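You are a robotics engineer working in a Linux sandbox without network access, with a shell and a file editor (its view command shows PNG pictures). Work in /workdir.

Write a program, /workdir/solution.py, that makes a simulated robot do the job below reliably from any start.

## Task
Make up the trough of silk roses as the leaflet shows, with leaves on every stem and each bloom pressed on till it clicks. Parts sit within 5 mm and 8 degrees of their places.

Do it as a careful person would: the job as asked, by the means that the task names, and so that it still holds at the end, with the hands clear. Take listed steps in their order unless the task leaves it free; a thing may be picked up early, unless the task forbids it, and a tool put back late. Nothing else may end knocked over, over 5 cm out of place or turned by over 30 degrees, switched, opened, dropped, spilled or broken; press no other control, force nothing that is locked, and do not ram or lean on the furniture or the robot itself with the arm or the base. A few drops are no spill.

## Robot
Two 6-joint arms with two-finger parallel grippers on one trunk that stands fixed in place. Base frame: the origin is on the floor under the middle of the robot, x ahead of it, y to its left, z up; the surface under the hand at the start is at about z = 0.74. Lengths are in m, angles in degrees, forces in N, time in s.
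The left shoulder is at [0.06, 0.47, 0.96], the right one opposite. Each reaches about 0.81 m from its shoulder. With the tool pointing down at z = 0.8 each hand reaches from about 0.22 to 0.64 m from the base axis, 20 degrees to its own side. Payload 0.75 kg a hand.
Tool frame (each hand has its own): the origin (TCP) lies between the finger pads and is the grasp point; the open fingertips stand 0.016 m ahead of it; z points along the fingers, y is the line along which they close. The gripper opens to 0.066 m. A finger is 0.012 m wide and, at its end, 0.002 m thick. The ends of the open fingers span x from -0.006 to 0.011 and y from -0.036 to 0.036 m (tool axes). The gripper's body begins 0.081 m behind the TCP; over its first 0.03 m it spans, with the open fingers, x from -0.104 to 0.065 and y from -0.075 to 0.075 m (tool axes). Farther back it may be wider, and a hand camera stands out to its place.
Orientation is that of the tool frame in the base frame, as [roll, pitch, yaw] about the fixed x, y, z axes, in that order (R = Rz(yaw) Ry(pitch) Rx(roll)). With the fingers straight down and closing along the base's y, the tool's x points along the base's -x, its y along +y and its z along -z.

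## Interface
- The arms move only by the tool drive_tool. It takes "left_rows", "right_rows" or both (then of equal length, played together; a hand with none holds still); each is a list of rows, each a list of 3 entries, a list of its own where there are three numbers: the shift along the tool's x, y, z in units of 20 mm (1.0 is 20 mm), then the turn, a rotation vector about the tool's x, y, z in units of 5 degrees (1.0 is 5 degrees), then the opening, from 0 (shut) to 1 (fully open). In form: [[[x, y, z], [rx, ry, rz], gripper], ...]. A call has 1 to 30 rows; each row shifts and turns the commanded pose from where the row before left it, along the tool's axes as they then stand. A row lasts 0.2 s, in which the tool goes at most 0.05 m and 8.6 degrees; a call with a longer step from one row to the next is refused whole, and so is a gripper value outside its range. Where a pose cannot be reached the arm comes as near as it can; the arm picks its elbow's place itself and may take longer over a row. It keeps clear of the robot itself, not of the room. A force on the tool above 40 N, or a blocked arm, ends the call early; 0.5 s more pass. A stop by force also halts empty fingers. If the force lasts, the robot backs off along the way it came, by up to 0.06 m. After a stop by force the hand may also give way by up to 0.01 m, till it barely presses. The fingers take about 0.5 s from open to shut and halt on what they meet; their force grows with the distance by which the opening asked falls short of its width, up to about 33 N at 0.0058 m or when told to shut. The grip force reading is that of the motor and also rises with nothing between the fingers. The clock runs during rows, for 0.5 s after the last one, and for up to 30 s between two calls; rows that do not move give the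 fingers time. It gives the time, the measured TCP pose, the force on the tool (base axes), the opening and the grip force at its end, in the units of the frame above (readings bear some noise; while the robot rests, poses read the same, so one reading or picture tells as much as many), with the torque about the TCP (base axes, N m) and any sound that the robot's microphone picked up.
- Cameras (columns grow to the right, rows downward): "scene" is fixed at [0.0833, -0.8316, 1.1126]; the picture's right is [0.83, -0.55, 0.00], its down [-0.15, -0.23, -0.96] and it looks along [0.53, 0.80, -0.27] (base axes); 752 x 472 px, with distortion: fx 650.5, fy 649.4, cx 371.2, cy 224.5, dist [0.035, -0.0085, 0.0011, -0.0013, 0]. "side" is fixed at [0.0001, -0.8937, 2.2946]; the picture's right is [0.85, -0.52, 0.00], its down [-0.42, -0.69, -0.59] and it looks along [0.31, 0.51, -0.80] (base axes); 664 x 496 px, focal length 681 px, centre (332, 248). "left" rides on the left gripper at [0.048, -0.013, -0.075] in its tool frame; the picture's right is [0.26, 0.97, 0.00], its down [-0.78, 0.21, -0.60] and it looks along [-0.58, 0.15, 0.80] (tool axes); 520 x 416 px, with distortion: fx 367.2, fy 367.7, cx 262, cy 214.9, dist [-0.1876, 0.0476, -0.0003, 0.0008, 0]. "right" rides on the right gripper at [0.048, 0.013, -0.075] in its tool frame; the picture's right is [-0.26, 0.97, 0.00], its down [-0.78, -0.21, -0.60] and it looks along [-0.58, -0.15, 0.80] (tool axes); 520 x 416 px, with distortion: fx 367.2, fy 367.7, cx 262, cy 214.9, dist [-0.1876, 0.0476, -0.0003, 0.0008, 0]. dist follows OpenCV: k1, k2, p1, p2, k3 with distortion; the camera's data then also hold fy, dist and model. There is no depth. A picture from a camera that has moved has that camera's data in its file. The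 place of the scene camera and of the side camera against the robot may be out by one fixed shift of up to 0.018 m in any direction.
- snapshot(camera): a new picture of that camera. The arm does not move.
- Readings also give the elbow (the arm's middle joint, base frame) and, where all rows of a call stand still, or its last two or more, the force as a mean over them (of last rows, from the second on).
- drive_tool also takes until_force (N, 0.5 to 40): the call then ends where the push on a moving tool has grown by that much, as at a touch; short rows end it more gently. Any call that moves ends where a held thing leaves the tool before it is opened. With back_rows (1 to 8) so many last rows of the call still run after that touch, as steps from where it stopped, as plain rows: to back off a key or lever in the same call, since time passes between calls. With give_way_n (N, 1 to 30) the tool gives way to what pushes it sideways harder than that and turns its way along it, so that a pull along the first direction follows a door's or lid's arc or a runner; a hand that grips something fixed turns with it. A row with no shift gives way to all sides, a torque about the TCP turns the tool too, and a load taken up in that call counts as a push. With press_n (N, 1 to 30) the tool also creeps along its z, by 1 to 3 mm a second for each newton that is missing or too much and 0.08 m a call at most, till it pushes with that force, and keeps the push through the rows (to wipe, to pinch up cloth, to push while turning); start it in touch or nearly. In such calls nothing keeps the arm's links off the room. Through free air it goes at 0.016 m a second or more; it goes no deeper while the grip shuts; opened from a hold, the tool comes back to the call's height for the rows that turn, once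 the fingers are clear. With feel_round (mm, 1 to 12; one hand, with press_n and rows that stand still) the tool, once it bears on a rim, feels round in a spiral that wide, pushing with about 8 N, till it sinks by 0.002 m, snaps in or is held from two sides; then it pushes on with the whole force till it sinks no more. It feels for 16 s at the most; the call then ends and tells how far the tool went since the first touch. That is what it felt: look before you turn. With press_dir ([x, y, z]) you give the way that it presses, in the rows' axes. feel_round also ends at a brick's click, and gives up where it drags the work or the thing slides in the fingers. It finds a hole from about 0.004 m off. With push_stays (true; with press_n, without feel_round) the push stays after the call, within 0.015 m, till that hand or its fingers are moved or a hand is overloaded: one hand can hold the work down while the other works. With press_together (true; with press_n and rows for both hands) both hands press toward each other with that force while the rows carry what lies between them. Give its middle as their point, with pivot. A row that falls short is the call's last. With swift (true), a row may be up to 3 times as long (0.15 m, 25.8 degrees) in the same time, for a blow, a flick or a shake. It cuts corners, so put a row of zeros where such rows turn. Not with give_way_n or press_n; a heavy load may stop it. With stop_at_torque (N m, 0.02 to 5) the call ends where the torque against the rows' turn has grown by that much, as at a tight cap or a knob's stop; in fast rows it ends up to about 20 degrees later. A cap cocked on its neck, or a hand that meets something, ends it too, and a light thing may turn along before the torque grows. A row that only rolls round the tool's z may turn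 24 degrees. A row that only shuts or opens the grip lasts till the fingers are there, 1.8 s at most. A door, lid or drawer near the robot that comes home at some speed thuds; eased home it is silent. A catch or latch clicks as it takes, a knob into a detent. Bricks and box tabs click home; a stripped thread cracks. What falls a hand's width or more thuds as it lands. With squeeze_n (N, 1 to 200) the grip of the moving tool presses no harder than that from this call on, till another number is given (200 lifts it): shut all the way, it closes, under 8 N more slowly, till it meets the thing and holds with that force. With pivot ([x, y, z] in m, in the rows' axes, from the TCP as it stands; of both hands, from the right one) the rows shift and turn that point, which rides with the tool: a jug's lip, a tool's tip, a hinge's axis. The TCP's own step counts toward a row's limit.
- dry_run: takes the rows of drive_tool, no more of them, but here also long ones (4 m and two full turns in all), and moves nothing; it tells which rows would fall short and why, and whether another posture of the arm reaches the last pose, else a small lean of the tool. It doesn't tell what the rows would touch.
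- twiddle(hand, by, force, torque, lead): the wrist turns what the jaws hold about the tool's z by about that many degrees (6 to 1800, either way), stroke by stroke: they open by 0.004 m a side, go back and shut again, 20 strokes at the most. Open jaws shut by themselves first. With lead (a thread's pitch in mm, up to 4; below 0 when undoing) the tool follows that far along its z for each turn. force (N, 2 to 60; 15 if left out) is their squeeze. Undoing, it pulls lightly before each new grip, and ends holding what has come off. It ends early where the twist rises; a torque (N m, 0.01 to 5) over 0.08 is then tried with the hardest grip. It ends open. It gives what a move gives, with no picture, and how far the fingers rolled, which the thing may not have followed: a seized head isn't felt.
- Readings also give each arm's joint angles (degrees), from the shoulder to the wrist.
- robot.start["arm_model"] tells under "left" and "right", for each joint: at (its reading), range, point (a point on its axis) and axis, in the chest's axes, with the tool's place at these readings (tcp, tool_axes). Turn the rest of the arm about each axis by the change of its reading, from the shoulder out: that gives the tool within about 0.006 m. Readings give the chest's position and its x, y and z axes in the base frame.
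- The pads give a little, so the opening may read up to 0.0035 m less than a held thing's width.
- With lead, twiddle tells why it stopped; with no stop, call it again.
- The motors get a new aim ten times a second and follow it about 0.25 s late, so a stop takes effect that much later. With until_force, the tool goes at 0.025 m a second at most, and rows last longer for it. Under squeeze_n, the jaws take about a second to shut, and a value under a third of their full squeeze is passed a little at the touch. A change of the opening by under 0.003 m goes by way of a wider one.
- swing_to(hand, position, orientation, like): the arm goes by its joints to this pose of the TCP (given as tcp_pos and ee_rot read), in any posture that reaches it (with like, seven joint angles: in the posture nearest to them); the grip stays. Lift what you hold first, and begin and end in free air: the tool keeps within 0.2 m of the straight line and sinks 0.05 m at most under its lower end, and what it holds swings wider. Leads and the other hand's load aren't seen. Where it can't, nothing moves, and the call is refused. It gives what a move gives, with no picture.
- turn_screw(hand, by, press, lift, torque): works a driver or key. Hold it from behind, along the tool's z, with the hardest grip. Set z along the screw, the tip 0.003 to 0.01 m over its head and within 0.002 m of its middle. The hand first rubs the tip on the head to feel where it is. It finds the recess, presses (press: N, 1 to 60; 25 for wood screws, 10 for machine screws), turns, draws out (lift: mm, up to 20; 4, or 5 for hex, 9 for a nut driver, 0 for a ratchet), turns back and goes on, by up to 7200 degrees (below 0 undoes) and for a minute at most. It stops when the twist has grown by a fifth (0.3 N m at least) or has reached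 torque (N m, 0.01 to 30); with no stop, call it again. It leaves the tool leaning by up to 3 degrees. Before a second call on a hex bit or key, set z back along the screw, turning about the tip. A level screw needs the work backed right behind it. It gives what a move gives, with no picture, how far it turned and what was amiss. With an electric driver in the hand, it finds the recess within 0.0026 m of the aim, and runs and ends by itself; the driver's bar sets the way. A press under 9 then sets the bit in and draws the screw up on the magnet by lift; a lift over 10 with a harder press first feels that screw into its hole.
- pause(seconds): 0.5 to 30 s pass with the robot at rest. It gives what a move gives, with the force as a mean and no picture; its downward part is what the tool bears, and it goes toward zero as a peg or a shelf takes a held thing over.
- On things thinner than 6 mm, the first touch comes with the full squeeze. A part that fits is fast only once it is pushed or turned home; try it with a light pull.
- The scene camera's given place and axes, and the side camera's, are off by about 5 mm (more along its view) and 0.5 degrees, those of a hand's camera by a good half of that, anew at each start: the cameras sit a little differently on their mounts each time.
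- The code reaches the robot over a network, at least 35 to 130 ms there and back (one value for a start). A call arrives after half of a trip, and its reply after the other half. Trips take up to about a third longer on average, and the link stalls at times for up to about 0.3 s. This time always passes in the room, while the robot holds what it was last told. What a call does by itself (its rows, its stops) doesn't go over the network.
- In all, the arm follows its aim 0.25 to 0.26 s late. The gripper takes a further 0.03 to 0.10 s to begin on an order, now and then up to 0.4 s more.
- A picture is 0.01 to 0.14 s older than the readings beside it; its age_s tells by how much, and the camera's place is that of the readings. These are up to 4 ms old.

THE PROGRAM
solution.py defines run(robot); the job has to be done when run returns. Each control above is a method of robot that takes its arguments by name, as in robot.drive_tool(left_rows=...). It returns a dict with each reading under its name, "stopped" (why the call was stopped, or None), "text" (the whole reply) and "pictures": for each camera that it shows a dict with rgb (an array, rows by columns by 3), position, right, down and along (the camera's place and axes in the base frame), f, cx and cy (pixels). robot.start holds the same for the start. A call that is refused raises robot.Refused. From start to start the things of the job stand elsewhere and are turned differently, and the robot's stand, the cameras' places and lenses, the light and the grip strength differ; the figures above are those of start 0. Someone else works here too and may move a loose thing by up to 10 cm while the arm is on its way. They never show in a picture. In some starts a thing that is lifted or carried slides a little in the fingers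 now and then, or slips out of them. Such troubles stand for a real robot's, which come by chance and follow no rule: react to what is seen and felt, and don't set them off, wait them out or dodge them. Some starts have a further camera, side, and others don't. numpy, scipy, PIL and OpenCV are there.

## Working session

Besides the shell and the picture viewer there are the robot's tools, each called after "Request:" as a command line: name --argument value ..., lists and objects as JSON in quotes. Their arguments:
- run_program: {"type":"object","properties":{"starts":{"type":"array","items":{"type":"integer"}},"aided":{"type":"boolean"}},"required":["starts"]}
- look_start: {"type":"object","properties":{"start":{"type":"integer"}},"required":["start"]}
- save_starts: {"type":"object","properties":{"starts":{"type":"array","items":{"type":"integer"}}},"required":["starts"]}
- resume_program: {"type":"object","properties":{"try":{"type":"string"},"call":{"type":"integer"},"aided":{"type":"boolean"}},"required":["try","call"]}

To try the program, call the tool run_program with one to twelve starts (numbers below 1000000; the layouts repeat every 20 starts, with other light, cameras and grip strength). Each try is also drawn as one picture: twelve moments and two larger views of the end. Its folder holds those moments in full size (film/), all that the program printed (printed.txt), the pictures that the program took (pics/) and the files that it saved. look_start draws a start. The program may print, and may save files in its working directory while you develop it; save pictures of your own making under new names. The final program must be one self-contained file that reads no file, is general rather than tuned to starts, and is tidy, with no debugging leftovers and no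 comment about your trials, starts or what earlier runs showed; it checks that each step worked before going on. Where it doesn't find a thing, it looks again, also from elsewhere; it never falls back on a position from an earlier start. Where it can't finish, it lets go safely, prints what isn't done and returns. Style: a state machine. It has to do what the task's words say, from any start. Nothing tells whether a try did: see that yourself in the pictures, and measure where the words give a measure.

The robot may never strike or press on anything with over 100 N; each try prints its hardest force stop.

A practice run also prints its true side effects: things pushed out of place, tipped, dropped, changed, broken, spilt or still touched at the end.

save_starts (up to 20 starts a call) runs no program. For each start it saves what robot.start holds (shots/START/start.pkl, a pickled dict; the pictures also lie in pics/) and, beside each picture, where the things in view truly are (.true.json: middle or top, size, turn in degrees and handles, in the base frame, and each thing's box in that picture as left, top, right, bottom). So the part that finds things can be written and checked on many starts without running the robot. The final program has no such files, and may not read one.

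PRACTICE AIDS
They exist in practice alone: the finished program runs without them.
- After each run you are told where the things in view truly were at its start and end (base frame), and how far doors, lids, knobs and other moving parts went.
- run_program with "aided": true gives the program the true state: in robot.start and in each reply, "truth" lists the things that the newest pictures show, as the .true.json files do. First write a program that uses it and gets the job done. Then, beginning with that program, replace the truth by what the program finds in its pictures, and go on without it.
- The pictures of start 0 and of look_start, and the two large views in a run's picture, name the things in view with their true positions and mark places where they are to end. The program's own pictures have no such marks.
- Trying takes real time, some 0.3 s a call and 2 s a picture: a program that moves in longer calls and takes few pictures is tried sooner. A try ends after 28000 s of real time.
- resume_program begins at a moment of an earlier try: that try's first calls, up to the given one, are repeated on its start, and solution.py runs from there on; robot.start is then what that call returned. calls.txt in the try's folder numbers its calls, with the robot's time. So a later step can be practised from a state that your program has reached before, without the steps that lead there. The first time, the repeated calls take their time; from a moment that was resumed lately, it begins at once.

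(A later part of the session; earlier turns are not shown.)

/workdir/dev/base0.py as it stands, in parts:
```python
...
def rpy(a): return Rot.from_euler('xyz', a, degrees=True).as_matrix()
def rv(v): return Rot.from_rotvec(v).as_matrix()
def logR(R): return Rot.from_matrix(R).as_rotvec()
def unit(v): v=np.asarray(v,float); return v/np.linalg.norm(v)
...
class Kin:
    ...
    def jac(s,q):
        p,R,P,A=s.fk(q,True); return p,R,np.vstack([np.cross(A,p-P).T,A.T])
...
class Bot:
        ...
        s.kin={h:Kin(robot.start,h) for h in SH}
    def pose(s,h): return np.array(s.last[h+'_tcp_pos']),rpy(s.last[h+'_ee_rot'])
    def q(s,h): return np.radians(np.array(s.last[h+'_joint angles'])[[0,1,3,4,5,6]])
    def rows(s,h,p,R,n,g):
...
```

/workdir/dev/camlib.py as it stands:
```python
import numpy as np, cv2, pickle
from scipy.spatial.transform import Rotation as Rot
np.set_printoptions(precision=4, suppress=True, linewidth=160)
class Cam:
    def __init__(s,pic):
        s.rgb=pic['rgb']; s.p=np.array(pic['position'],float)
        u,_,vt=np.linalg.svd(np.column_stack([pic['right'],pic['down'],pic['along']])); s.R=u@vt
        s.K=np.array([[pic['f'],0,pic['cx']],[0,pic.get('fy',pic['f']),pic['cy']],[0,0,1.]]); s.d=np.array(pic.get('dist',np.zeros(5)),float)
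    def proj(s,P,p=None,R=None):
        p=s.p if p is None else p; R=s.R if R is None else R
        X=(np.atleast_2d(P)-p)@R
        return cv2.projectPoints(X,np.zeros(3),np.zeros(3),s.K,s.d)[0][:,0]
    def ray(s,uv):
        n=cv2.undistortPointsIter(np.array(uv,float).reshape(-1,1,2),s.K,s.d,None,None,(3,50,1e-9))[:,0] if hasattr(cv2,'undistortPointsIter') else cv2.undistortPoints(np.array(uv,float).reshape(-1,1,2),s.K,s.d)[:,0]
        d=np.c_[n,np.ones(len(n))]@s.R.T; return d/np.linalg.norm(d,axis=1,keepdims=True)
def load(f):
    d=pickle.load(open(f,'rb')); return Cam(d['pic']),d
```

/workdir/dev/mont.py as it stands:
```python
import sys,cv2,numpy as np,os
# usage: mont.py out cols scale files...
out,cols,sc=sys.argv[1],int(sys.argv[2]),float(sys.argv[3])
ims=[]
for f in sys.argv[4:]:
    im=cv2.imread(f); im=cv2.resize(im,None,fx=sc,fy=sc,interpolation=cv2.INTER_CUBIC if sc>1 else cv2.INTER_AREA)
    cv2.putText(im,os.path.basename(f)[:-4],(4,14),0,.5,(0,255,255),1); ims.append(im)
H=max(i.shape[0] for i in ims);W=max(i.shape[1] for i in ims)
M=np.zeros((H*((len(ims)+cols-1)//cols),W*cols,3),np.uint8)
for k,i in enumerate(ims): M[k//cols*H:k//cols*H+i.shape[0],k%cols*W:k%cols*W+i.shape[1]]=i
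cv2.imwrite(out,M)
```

Request:
run_program --starts '[0,1,2,3]'

```text
start 0: the program ran to its end; ended at 166 s after 161 calls; force stops 0; side effects: none; picture: runs/004_start0/film.png
truly, at the start (base frame, m): stoneware trough middle [0.58, 0.01, 0.778], turned -90.0 degrees; green stem holder middle [0.46, 0.01, 0.776], turned -90.0 degrees; short stem middle [0.55, 0.343, 0.822], turned -90.0 degrees; leaf whorl middle [0.47, 0.405, 0.758], turned -90.0 degrees; medium stem middle [0.552, 0.416, 0.838], turned -90.0 degrees; leaf whorl middle [0.47, 0.33, 0.758], turned -73.0 degrees; long stem middle [0.618, 0.415, 0.853], turned -90.0 degrees; leaf whorl middle [0.47, 0.255, 0.758], turned -56.0 degrees; long stem middle [0.621, 0.271, 0.852], turned -90.0 degrees; leaf whorl middle [0.44, -0.235, 0.758], turned -39.0 degrees; medium stem middle [0.622, 0.344, 0.838], turned -90.0 degrees; leaf whorl middle [0.44, -0.31, 0.758], turned -22.0 degrees; short stem middle [0.55, 0.271, 0.822], turned -90.0 degrees; leaf whorl middle [0.44, -0.385, 0.758], turned -5.0 degrees; cream rose bloom middle [0.621, -0.235, 0.782], turned -90.0 degrees; red rose bloom middle [0.536, -0.388, 0.782], turned -40.0 degrees
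truly, at the end (base frame, m): stoneware trough middle [0.58, 0.01, 0.778], turned -90.0 degrees; green stem holder middle [0.46, 0.01, 0.776], turned -90.0 degrees; short stem middle [0.55, 0.343, 0.822], turned -90.0 degrees; leaf whorl middle [0.47, 0.405, 0.758], turned -90.0 degrees; medium stem middle [0.552, 0.416, 0.838], turned -90.0 degrees; leaf whorl middle [0.47, 0.33, 0.758], turned -73.0 degrees; long stem middle [0.618, 0.415, 0.853], turned -90.0 degrees; long stem middle [0.621, 0.271, 0.852], turned -90.0 degrees; leaf whorl middle [0.44, -0.235, 0.758], turned -39.0 degrees; medium stem middle [0.622, 0.344, 0.838], turned -90.0 degrees; leaf whorl middle [0.44, -0.31, 0.758], turned -22.0 degrees; short stem middle [0.55, 0.271, 0.822], turned -90.0 degrees; leaf whorl middle [0.44, -0.385, 0.758], turned -5.0 degrees; cream rose bloom middle [0.621, -0.235, 0.782], turned -90.0 degrees; red rose bloom middle [0.536, -0.388, 0.782], turned -40.0 degrees; pink rose bloom middle [0.535, -0.234, 0.782], turned 10.0 degrees

start 1: the program ran to its end; ended at 156 s after 161 calls; force stops 0; side effects: none; picture: runs/004_start1/film.png
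truly, at the start (base frame, m): stoneware trough middle [0.58, 0.01, 0.778], turned -90.0 degrees; green stem holder middle [0.46, 0.01, 0.776], turned -90.0 degrees; short stem middle [0.55, 0.343, 0.822], turned -90.0 degrees; leaf whorl middle [0.47, 0.405, 0.758], turned -90.0 degrees; medium stem middle [0.552, 0.416, 0.838], turned -90.0 degrees; leaf whorl middle [0.47, 0.33, 0.758], turned -73.0 degrees; long stem middle [0.618, 0.415, 0.853], turned -90.0 degrees; leaf whorl middle [0.47, 0.255, 0.758], turned -56.0 degrees; long stem middle [0.621, 0.271, 0.852], turned -90.0 degrees; leaf whorl middle [0.44, -0.235, 0.758], turned -39.0 degrees; medium stem middle [0.622, 0.344, 0.838], turned -90.0 degrees; leaf whorl middle [0.44, -0.31, 0.758], turned -22.0 degrees; short stem middle [0.55, 0.271, 0.822], turned -90.0 degrees; leaf whorl middle [0.44, -0.385, 0.758], turned -5.0 degrees; cream rose bloom middle [0.621, -0.235, 0.782], turned -90.0 degrees; red rose bloom middle [0.536, -0.388, 0.782], turned -40.0 degrees
truly, at the end (base frame, m): stoneware trough middle [0.58, 0.01, 0.778], turned -90.0 degrees; green stem holder middle [0.46, 0.01, 0.776], turned -90.0 degrees; short stem middle [0.55, 0.343, 0.822], turned -90.0 degrees; leaf whorl middle [0.47, 0.405, 0.758], turned -90.0 degrees; medium stem middle [0.552, 0.416, 0.838], turned -90.0 degrees; leaf whorl middle [0.47, 0.33, 0.758], turned -73.0 degrees; long stem middle [0.618, 0.415, 0.853], turned -90.0 degrees; leaf whorl middle [0.47, 0.255, 0.758], turned -56.0 degrees; long stem middle [0.621, 0.271, 0.852], turned -90.0 degrees; leaf whorl middle [0.44, -0.235, 0.758], turned -39.0 degrees; medium stem middle [0.622, 0.344, 0.838], turned -90.0 degrees; leaf whorl middle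 [0.44, -0.31, 0.758], turned -22.0 degrees; short stem middle [0.55, 0.271, 0.822], turned -90.0 degrees; leaf whorl middle [0.44, -0.385, 0.758], turned -5.0 degrees; cream rose bloom middle [0.621, -0.235, 0.782], turned -90.0 degrees; red rose bloom middle [0.536, -0.388, 0.782], turned -40.0 degrees

start 2: the program ran to its end; ended at 159 s after 161 calls; force stops 0; side effects: none; picture: runs/004_start2/film.png
truly, at the start (base frame, m): stoneware trough middle [0.58, 0.01, 0.778], turned -90.0 degrees; green stem holder middle [0.46, 0.01, 0.776], turned -90.0 degrees; short stem middle [0.55, 0.343, 0.822], turned -90.0 degrees; leaf whorl middle [0.47, 0.405, 0.758], turned -90.0 degrees; medium stem middle [0.551, 0.417, 0.838], turned -90.0 degrees; leaf whorl middle [0.47, 0.33, 0.758], turned -73.0 degrees; long stem middle [0.618, 0.415, 0.853], turned -90.0 degrees; leaf whorl middle [0.47, 0.255, 0.758], turned -56.0 degrees; long stem middle [0.621, 0.271, 0.852], turned -90.0 degrees; leaf whorl middle [0.44, -0.235, 0.758], turned -39.0 degrees; medium stem middle [0.621, 0.345, 0.838], turned -90.0 degrees; leaf whorl middle [0.44, -0.31, 0.758], turned -22.0 degrees; short stem middle [0.55, 0.271, 0.822], turned -90.0 degrees; leaf whorl middle [0.44, -0.385, 0.758], turned -5.0 degrees; cream rose bloom middle [0.621, -0.235, 0.782], turned -90.0 degrees; red rose bloom middle [0.536, -0.388, 0.782], turned -40.0 degrees
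truly, at the end (base frame, m): stoneware trough middle [0.58, 0.01, 0.778], turned -90.0 degrees; green stem holder middle [0.46, 0.01, 0.776], turned -90.0 degrees; short stem middle [0.55, 0.343, 0.822], turned -90.0 degrees; leaf whorl middle [0.47, 0.405, 0.758], turned -90.0 degrees; medium stem middle [0.551, 0.417, 0.838], turned -90.0 degrees; leaf whorl middle [0.47, 0.33, 0.758], turned -73.0 degrees; long stem middle [0.618, 0.415, 0.853], turned -90.0 degrees; leaf whorl middle [0.47, 0.255, 0.758], turned -56.0 degrees; long stem middle [0.621, 0.271, 0.852], turned -90.0 degrees; leaf whorl middle [0.44, -0.235, 0.758], turned -39.0 degrees; medium stem middle [0.621, 0.345, 0.838], turned -90.0 degrees; leaf whorl middle [0.44, -0.31, 0.758], turned -22.0 degrees; short stem middle [0.55, 0.271, 0.822], turned -90.0 degrees; leaf whorl middle [0.44, -0.385, 0.758], turned -5.0 degrees; cream rose bloom middle [0.621, -0.235, 0.782], turned -90.0 degrees; red rose bloom middle [0.536, -0.388, 0.782], turned -40.0 degrees

start 3: the program ran to its end; ended at 170 s after 161 calls; force stops 0; side effects: none; picture: runs/004_start3/film.png
truly, at the start (base frame, m): stoneware trough middle [0.58, 0.01, 0.778], turned -90.0 degrees; green stem holder middle [0.46, 0.01, 0.776], turned -90.0 degrees; short stem middle [0.55, 0.343, 0.822], turned -90.0 degrees; leaf whorl middle [0.47, 0.405, 0.758], turned -90.0 degrees; medium stem middle [0.552, 0.416, 0.838], turned -90.0 degrees; leaf whorl middle [0.47, 0.33, 0.758], turned -73.0 degrees; long stem middle [0.618, 0.415, 0.853], turned -90.0 degrees; leaf whorl middle [0.47, 0.255, 0.758], turned -56.0 degrees; long stem middle [0.621, 0.271, 0.852], turned -90.0 degrees;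 leaf whorl middle [0.44, -0.235, 0.758], turned -39.0 degrees; medium stem middle [0.622, 0.344, 0.838], turned -90.0 degrees; leaf whorl middle [0.44, -0.31, 0.758], turned -22.0 degrees; short stem middle [0.55, 0.271, 0.822], turned -90.0 degrees; leaf whorl middle [0.44, -0.385, 0.758], turned -5.0 degrees; cream rose bloom middle [0.621, -0.235, 0.782], turned -90.0 degrees; red rose bloom middle [0.536, -0.388, 0.782], turned -40.0 degrees
truly, at the end (base frame, m): stoneware trough middle [0.58, 0.01, 0.778], turned -90.0 degrees; green stem holder middle [0.46, 0.01, 0.776], turned -90.0 degrees; short stem middle [0.55, 0.343, 0.822], turned -90.0 degrees; leaf whorl middle [0.47, 0.405, 0.758], turned -90.0 degrees; medium stem middle [0.552, 0.416, 0.838], turned -90.0 degrees; leaf whorl middle [0.47, 0.33, 0.758], turned -73.0 degrees; long stem middle [0.618, 0.415, 0.853], turned -90.0 degrees; leaf whorl middle [0.47, 0.255, 0.758], turned -56.0 degrees; long stem middle [0.621, 0.271, 0.852], turned -90.0 degrees; leaf whorl middle [0.44, -0.235, 0.758], turned -39.0 degrees; medium stem middle [0.622, 0.344, 0.838], turned -90.0 degrees; leaf whorl middle [0.44, -0.31, 0.758], turned -22.0 degrees; short stem middle [0.55, 0.271, 0.822], turned -90.0 degrees; leaf whorl middle [0.44, -0.385, 0.758], turned -5.0 degrees; cream rose bloom middle [0.621, -0.235, 0.782], turned -90.0 degrees; red rose bloom middle [0.536, -0.388, 0.782], turned -40.0 degrees
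```

```bash
cd /workdir; for s in 0 1 2 3; do stat -c '%y %n' runs/004_start$s/{p_00_left.pkl,p_44_left.pkl}; done;  python3 dev/mont.py tmp/a.png 6 0.5 $(ls runs/004_start0/pics/*_left.png | sed -n 2,13p) $(ls runs/004_start0/pics/*_right.png | sed -n 2,13p)
```

```text
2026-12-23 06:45:19.487093420 +0000 runs/004_start0/p_00_left.pkl
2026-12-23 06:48:08.573074933 +0000 runs/004_start0/p_44_left.pkl
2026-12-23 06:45:20.523558046 +0000 runs/004_start1/p_00_left.pkl
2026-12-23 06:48:01.237456464 +0000 runs/004_start1/p_44_left.pkl
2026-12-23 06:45:20.744467774 +0000 runs/004_start2/p_00_left.pkl
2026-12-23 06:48:00.800223451 +0000 runs/004_start2/p_44_left.pkl
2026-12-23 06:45:22.372954149 +0000 runs/004_start3/p_00_left.pkl
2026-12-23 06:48:08.000701329 +0000 runs/004_start3/p_44_left.pkl
```

View /workdir/tmp/a.png

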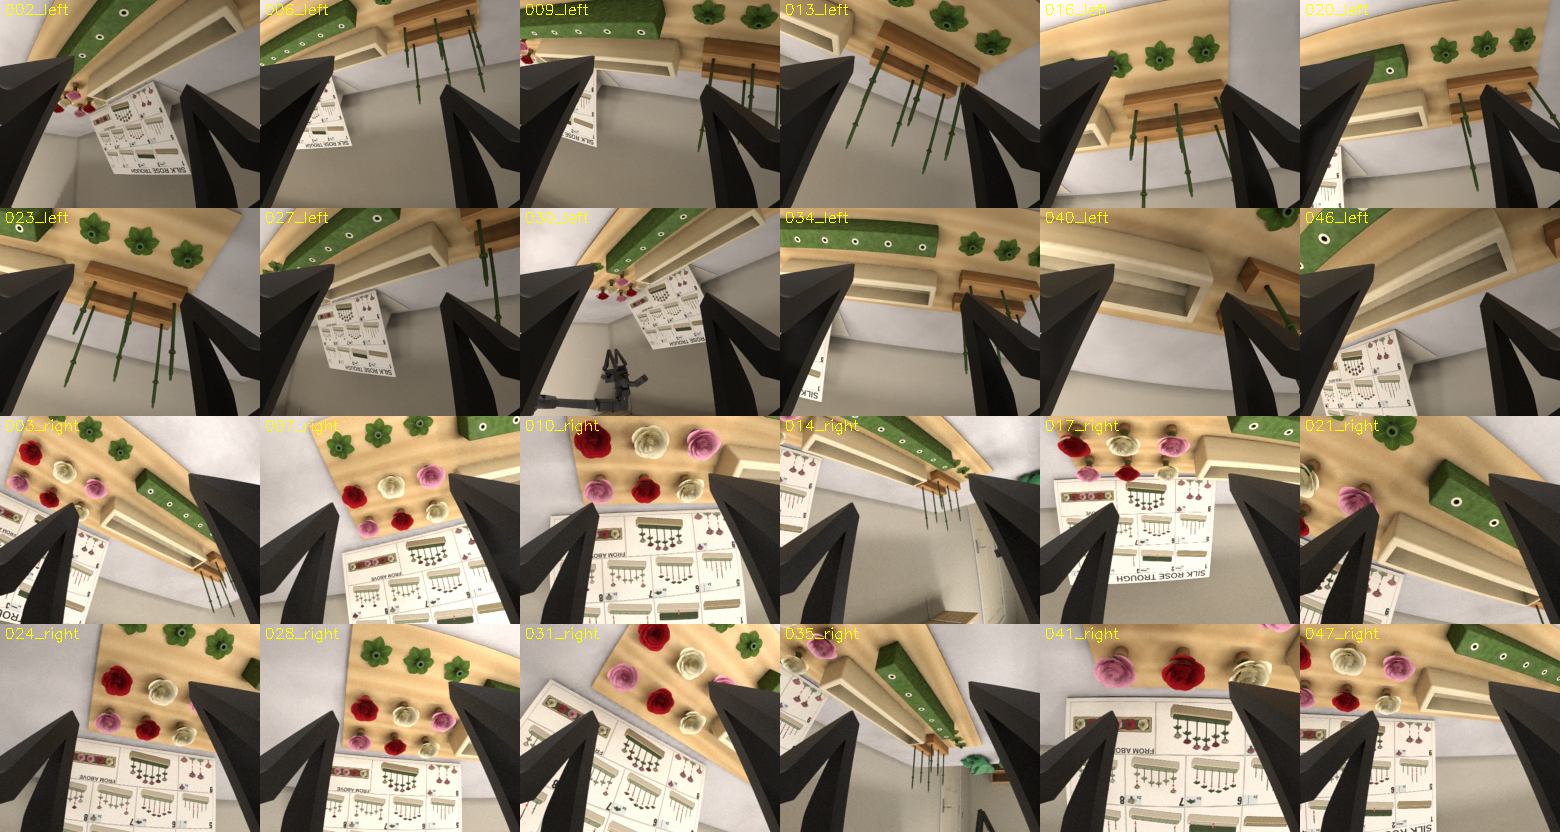

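```bash
cd /workdir; python3 - <<'EOF'
import cv2,numpy as np
def crop(f,x,y,w,h,s,g=1):
    im=cv2.imread(f)[y:y+h,x:x+w]; im=(255*(im/255.)**g).astype(np.uint8); return cv2.resize(im,None,fx=s,fy=s,interpolation=cv2.INTER_CUBIC)
A='runs/004_start0/pics/';B='runs/002_start0/pics/'
r1=np.hstack([crop(A+'021_right.png',140,60,375,250,2),crop(A+'046_left.png',0,0,500,333,1.5)])
r2=np.hstack([crop(B+'009_left.png',180,30,150,150,4,.6),crop(B+'012_left.png',185,110,75,150,4,.6),crop(B+'013_right.png',130,80,150,150,4,.7)])
cv2.imwrite('tmp/a.png',np.vstack([r1,r2]))
EOF
```

```text
(no output)
```

View /workdir/tmp/a.png

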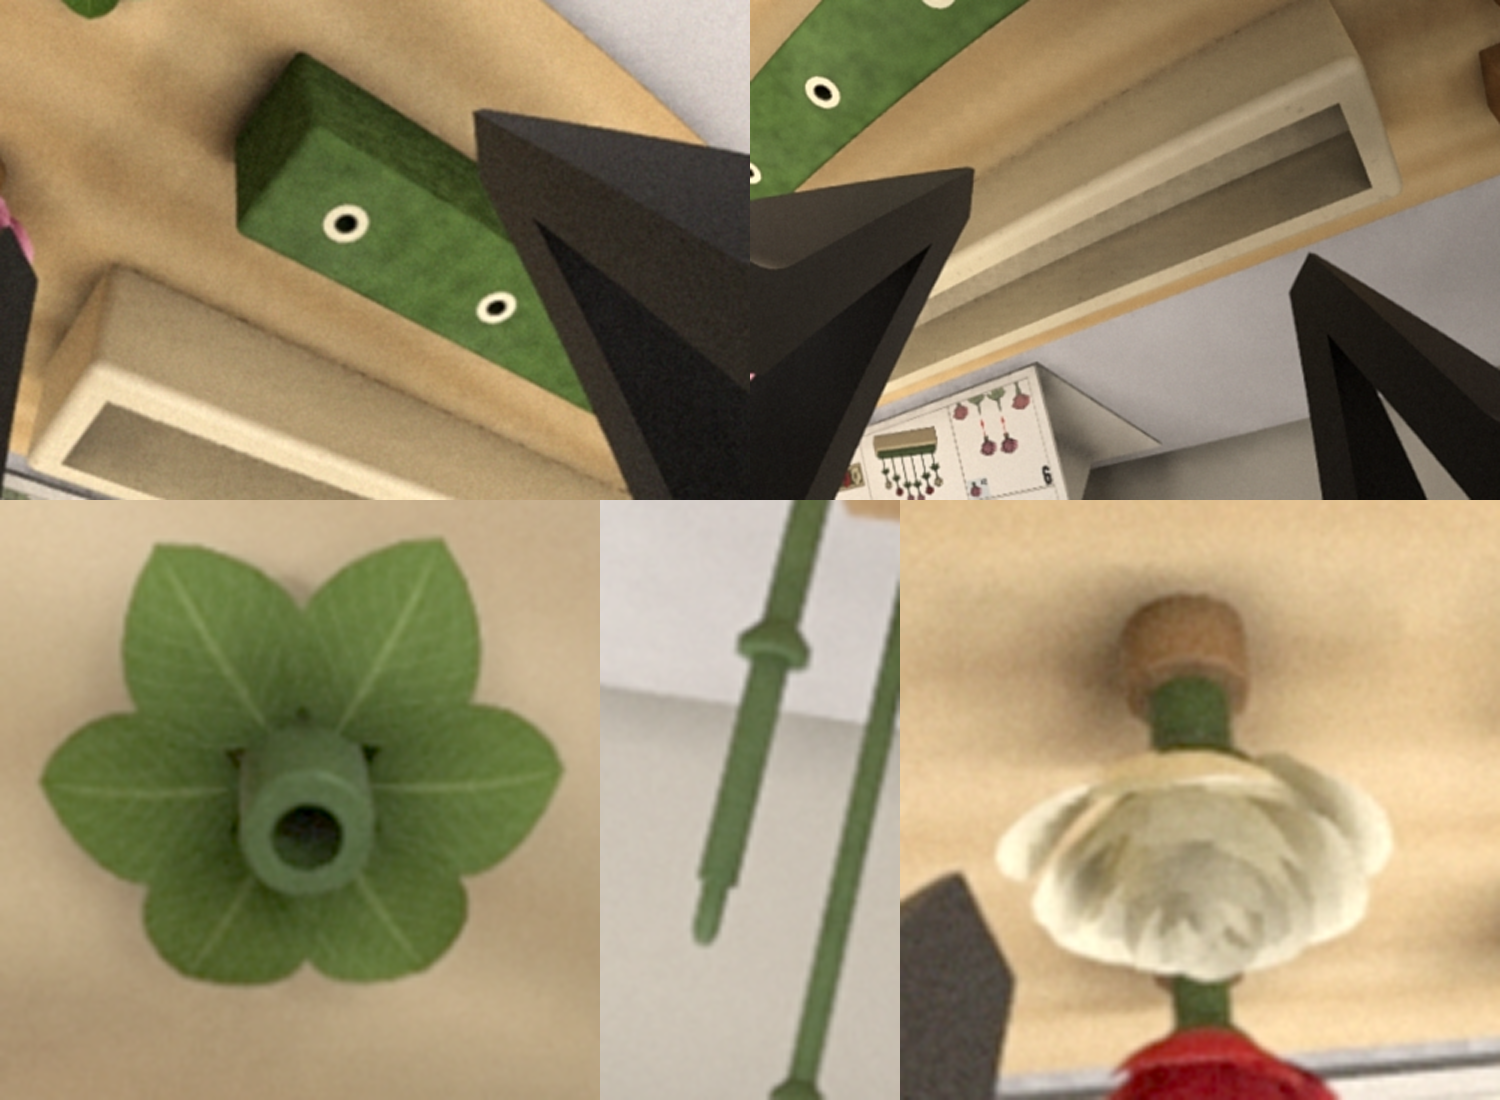

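```bash
cd /workdir; cat > dev/calfit.py <<'EOF'
import sys; sys.path.insert(0,'/workdir/dev')
from camlib import *
from base0 import Kin,rpy,rv,logR,unit
from scipy.optimize import least_squares
from scipy.ndimage import map_coordinates
def proj(c,X,p,R):
    x=(X-p)@R; z=np.maximum(x[:,2],1e-3); a=x[:,0]/z; b=x[:,1]/z; r2=a*a+b*b; k1,k2,p1,p2,_=c.d; f=1+k1*r2+k2*r2*r2
    u=np.c_[(a*f+2*p1*a*b+p2*(r2+2*a*a))*c.K[0,0]+c.K[0,2],(b*f+p1*(r2+2*b*b)+2*p2*a*b)*c.K[1,1]+c.K[1,2]]
    return u
# dims
D0=dict(bx0=.39,bx1=.665,by0=-.43,by1=.45,tl=.178,tw=.023,tz=.807,hl=.175,hw=.02,pitch=.058,hz=.804,wz=.767)
STEMS=[(.55,.343,.892),(.55,.271,.892),(.552,.416,.922),(.622,.344,.922),(.618,.415,.952),(.621,.271,.952)]
BASE=[(.55,.343),(.55,.271),(.55,.415),(.62,.343),(.62,.415),(.62,.271)]
WH=[(.47,.405),(.47,.33),(.47,.255),(.44,-.235),(.44,-.31),(.44,-.385)]
BOX=[((.546,-.178,.749),(.614,.198,.807)),((.44,-.165,.749),(.48,.185,.804)),((.535,.24,.749),(.565,.445,.79)),((.605,.24,.749),(.635,.445,.79))]
def segs(D):
    S=[]
    def rect(x0,x1,y0,y1,z,kind):
        P=np.array([[x0,y0,z],[x1,y0,z],[x1,y1,z],[x0,y1,z]]); C=P.mean(0)
        for i in range(4): 
            m=(P[i]+P[(i+1)%4])/2; S.append((P[i],P[(i+1)%4],unit(m-C),kind))
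    rect(.58-D['tw'],.58+D['tw'],.01-D['tl'],.01+D['tl'],D['tz'],'rim')
    rect(.46-D['hw'],.46+D['hw'],.01-D['hl'],.01+D['hl'],D['hz'],'htop')
    rect(.46-D['hw'],.46+D['hw'],.01-D['hl'],.01+D['hl'],.749,'hbot')
    rect(D['bx0'],D['bx1'],D['by0'],D['by1'],.749,'board')
    for k,((x,y,z),(bx,by)) in enumerate(zip(STEMS,BASE)):
        t=np.array([2*x-bx+D.get(f'sx{k}',0),2*y-by+D.get(f'sy{k}',0),z-.012]); S.append((np.array([bx+D.get(f'bx_{k}',0),by+D.get(f'by_{k}',0),.76]),t,None,'stem'))
    return S
def pts(D):
    return np.array([[.46,.01+(k-2.5)*D['pitch'],D['hz']] for k in range(6)]+[[x,y,D['wz']] for x,y in WH])
def hidden(p,X):
    out=np.zeros(len(X),bool)
    for lo,hi in BOX:
        lo=np.array(lo)+.001; hi=np.array(hi)-.001; d=X-p; d[np.abs(d)<1e-9]=1e-9
        t0=(lo-p)/d; t1=(hi-p)/d; a=np.minimum(t0,t1).max(1); b=np.maximum(t0,t1).min(1); out|=(a<b)&(a<.995)&(b>0)
    return out
class Pic:
    def __init__(s,f):
        s.c,d=load(f); s.h=d['cam']; st=d['state']; s.f=f
        s.tp=np.array(st[s.h+'_tcp_pos']); s.tR=rpy(st[s.h+'_ee_rot']); s.q=np.radians(np.array(st[s.h+'_joint angles'])[[0,1,3,4,5,6]])
        im=cv2.GaussianBlur(s.c.rgb.astype(np.float32),(0,0),.8); s.im=im
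        L=np.log(im+12); s.g=L[...,1]-L[...,0]; s.lum=L.mean(2); s.yb=L[...,0]-L[...,2]; s.red=im[...,0]
        s.e=np.zeros(6)
    def pose(s,e=None):
        e=s.e if e is None else e; dR=rv(e[3:]); return s.tp+e[:3]+dR@(s.c.p-s.tp),dR@s.c.R
    def pr(s,X,e=None): return proj(s.c,X,*s.pose(e))
    def ok(s,X,m=4):
        p,R=s.pose(); x=(X-p)@R; u=s.pr(X); v=(x[:,2]>.03)&(np.hypot(x[:,0],x[:,1])<1.2*x[:,2])&(u[:,0]>m)&(u[:,0]<519-m)&(u[:,1]>m)&(u[:,1]<415-m)&~hidden(p,X)
        ui=np.clip(u,0,[519,415]).astype(int); return v&~s.fm[ui[:,1],ui[:,0]]
    def samples(s,D):
        out=[]; p,R=s.pose()
        for k,(a,b,n,kind) in enumerate(segs(D)):
            L=np.linalg.norm(b-a); t=np.linspace(.004/L,1-.004/L,max(5,int(L/.008))); X=a+t[:,None]*(b-a)
            if kind in('htop','board') and (p-a)@n>0: continue
            if kind=='hbot' and (p-a)@n<0: continue
            v=s.ok(X)
            if not v.any(): continue
            X=X[v]; t=t[v]; u=s.pr(X); d=s.pr(X+unit(b-a)*1e-3)-u; N=np.c_[d[:,1],-d[:,0]]; N/=np.linalg.norm(N,axis=1,keepdims=True)
            if n is not None: N*=np.sign(((s.pr(X+n*1e-3)-u)*N).sum(1))[:,None]
            out.append((k,kind,t,X,u,N))
        return out
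    def at(s,m,u): return map_coordinates(m,[u[...,1],u[...,0]],order=1,mode='nearest')
    def resp(s,kind,X,u,N):
        if kind=='stem':
            w=(.003*367/np.linalg.norm(X-s.pose()[0],axis=1)).reshape((-1,)+(1,)*(u.ndim-1))
            f=lambda o:s.at(s.lum,u+N*o); return np.minimum(f(w+1.5),f(-w-1.5))-.5*(f(w-1.5)+f(1.5-w))-0*s.at(s.g,u)
        m,sg={'rim':(s.lum,3),'htop':(s.red,.012),'hbot':(s.red,.012),'board':(s.yb,-2)}[kind]
        return sg*(s.at(m,u+N*1.2)-s.at(m,u-N*1.2))
    def coarse(s,D):
        G=cv2.GaussianBlur(np.clip((s.g-s.g0)/.1,0,1).astype(np.float32),(0,0),3); p,R=s.pose(); best=(-1e9,None)
        X=[];W=[]
        for x,y in WH:
            for r,w in((.012,1),(.034,-1)):
                for a in np.arange(8)*np.pi/4: X.append([x+r*np.cos(a),y+r*np.sin(a),.752]); W.append(w)
        for a,b,n,kind in segs(D):
            if kind=='stem':
                for t in np.linspace(.2,1,12): X.append(a+t*(b-a)); W.append(1.5)
            if kind in('htop','hbot') and ((p-a)@n>0)==(kind=='hbot'):
                for t in np.linspace(.05,.95,int(np.linalg.norm(b-a)/.015)+2):
                    o=n*.004+np.array([0,0,.002 if kind=='htop' else 0]); X+=[a+t*(b-a)+o,a+t*(b-a)-o]; W+=[-1,1]
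        X=np.array(X);W=np.array(W); v=s.ok(X,-20); X=X[v];W=W[v]
        if len(X)<10: return False
        x=(X-p)@R; g=np.radians(np.arange(-6,6.1,.5))
        for rz in np.radians(np.arange(-6,6.1,1.5)):
            for rx in g:
                for ry in g:
                    u=proj(s.c,x,np.zeros(3),rv([rx,ry,rz])); ui=np.clip(u,0,[519,415]).astype(int); sc=(G[ui[:,1],ui[:,0]]*W).sum()
                    if sc>best[0]: best=(sc,[rx,ry,rz])
        R2=R@rv(best[1]); dR=R2@s.c.R.T; s.e=np.r_[p-s.tp-dR@(s.c.p-s.tp),logR(dR)]; return True
    def measure(s,D,rng):
        s.obs=[]; o=np.arange(-rng,rng+.01,.25)
        for k,kind,t,X,u,N in s.samples(D):
            r=s.resp(kind,X,u[:,None]+N[:,None]*o[None,:,None],N[:,None]); r=cv2.GaussianBlur(r,(0,1),2,sigmaY=1e-3); i=r.argmax(1); v=(r.max(1)>.15)&(i>0)&(i<len(o)-1)
            if v.any(): s.obs.append((k,t[v],(u+N*o[i][:,None])[v],N[v]))
        s.po=[]; P=pts(D); v=s.ok(P,12); p,R=s.pose()
        for k in np.where(v)[0]:
            d=np.linalg.norm(P[k]-p); 
            if (p[2]-P[k,2])/d<.45 or d>.45: continue
            w=.0033*367/d; m=cv2.GaussianBlur(s.lum,(0,0),w*.9)-cv2.GaussianBlur(s.lum,(0,0),w*.5); u=s.pr(P[k:k+1])[0]
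            oo=np.arange(-rng,rng+.01,.2); U=u+np.stack(np.meshgrid(oo,oo),-1); r=map_coordinates(m,[U[...,1],U[...,0]],order=3 if 0 else 1,mode='nearest'); w=np.maximum(r-.7*r.max(),0)
            if r.max()>.05: s.po.append((k,(U*w[...,None]).sum((0,1))/w.sum()))
    def res(s,D,e,S=None,P=None):
        S=S or segs(D); P=pts(D) if P is None else P; r=[]; p,R=s.pose(e)
        if s.obs:
            X=np.vstack([S[k][0]+t[:,None]*(S[k][1]-S[k][0]) for k,t,u,N in s.obs]); r.append(((proj(s.c,X,p,R)-np.vstack([o[2] for o in s.obs]))*np.vstack([o[3] for o in s.obs])).sum(1))
        if s.po: r.append(2*(proj(s.c,P[[k for k,u in s.po]],p,R)-np.array([u for k,u in s.po])).ravel())
        return np.concatenate(r) if r else np.zeros(0)
    def fit(s,D,ranges=(10,6,3),e0=np.zeros(6)):
        S=segs(D);P=pts(D)
        for rng in ranges:
            s.measure(D,rng)
            o=least_squares(lambda e:np.r_[s.res(D,e,S,P),(e-e0)/[.01,.01,.01,.08,.08,.08]],s.e,loss='cauchy',f_scale=max(.7,rng/4),x_scale=[.001]*3+[.005]*3); s.e=o.x
        r=o.fun[:-6]; s.n=len(r); s.inl=(np.abs(r)<1).mean() if len(r) else 0; s.sd=np.sqrt(np.diag(np.linalg.inv(o.jac.T@o.jac)))
    def draw(s,D):
        im=s.c.rgb[:,:,::-1].copy()
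        for k,kind,t,X,u,N in s.samples(D):
            for a in u: cv2.circle(im,tuple(np.round(a).astype(int)),1,(255,0,255),-1)
        P=pts(D)
        for a in s.pr(P[s.ok(P)]) if s.ok(P).any() else []: cv2.circle(im,tuple(np.round(a).astype(int)),1,(0,255,255),-1)
        cv2.putText(im,f'{s.n} {s.inl:.2f}',(200,400),0,.7,(0,255,255),2); return im
def loadset(run,h):
    import glob
    L=[Pic(f) for f in sorted(glob.glob(f'{run}/p_*_{h}.pkl'))]
    mx=np.percentile([p.im.mean(2) for p in L],80,axis=0); fm=cv2.dilate((mx<75).astype(np.uint8),np.ones((11,11)))>0
    g0=np.percentile(np.concatenate([p.g[~fm][::50] for p in L]),60)+.07
    for p in L: p.fm=fm; p.g0=g0
    return L
if __name__=='__main__':
    ims=[]
    for h in('left','right'):
        L=loadset('runs/004_start0',h)
        for p in L[:6]:
            p.coarse(D0); p.fit(D0); ims.append(p.draw(D0)); print(h,p.e[:3]*1e3,np.degrees(p.e[3:]),p.n,p.inl)
    cv2.imwrite('tmp/a.png',np.vstack([np.hstack(ims[k:k+3]) for k in range(0,12,3)]))
EOF
time python3 dev/calfit.py
```

```text
left [ 9.1708 49.5446  7.3326] [3.2494 4.5686 3.1519] 107 0.794392523364486
left [14.3347 -1.5551 23.237 ] [0.5428 2.1736 3.2579] 182 0.9395604395604396
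left [-2.3468 -4.6224 13.7919] [-1.6225  1.6379  0.2267] 148 0.918918918918919
left [ -5.1018 -11.4803   0.117 ] [-0.5803 -3.6078  0.5474] 131 0.8931297709923665
left [ 6.3726 -0.2373  3.806 ] [ 4.2853 -0.0546  3.3067] 89 0.8876404494382022
left [-3.1488  1.9255  3.8158] [ 2.1869 -4.0977  3.2142] 139 0.7338129496402878
right [27.0996 -5.6487  9.9277] [1.4392 4.6042 0.559 ] 286 0.7097902097902098
right [ 4.9568  8.2084 -0.4391] [-0.7889  0.4079 -0.376 ] 63 0.8888888888888888
right [10.9479  9.6377  6.0915] [-1.4288  4.489  -1.616 ] 57 0.9649122807017544
right [-2.2083 -3.7327  8.747 ] [ 0.4832 -0.1043 -0.4878] 258 0.8178294573643411
right [12.2021  3.9025 10.8533] [-2.7953  0.4584  6.68  ] 36 0.5555555555555556
right [-1.0823  0.1023  5.0895] [ 0.6955  0.1286 -0.1575] 96 0.8645833333333334
real	0m5.852s
user	0m5.320s
sys	0m0.603s
```

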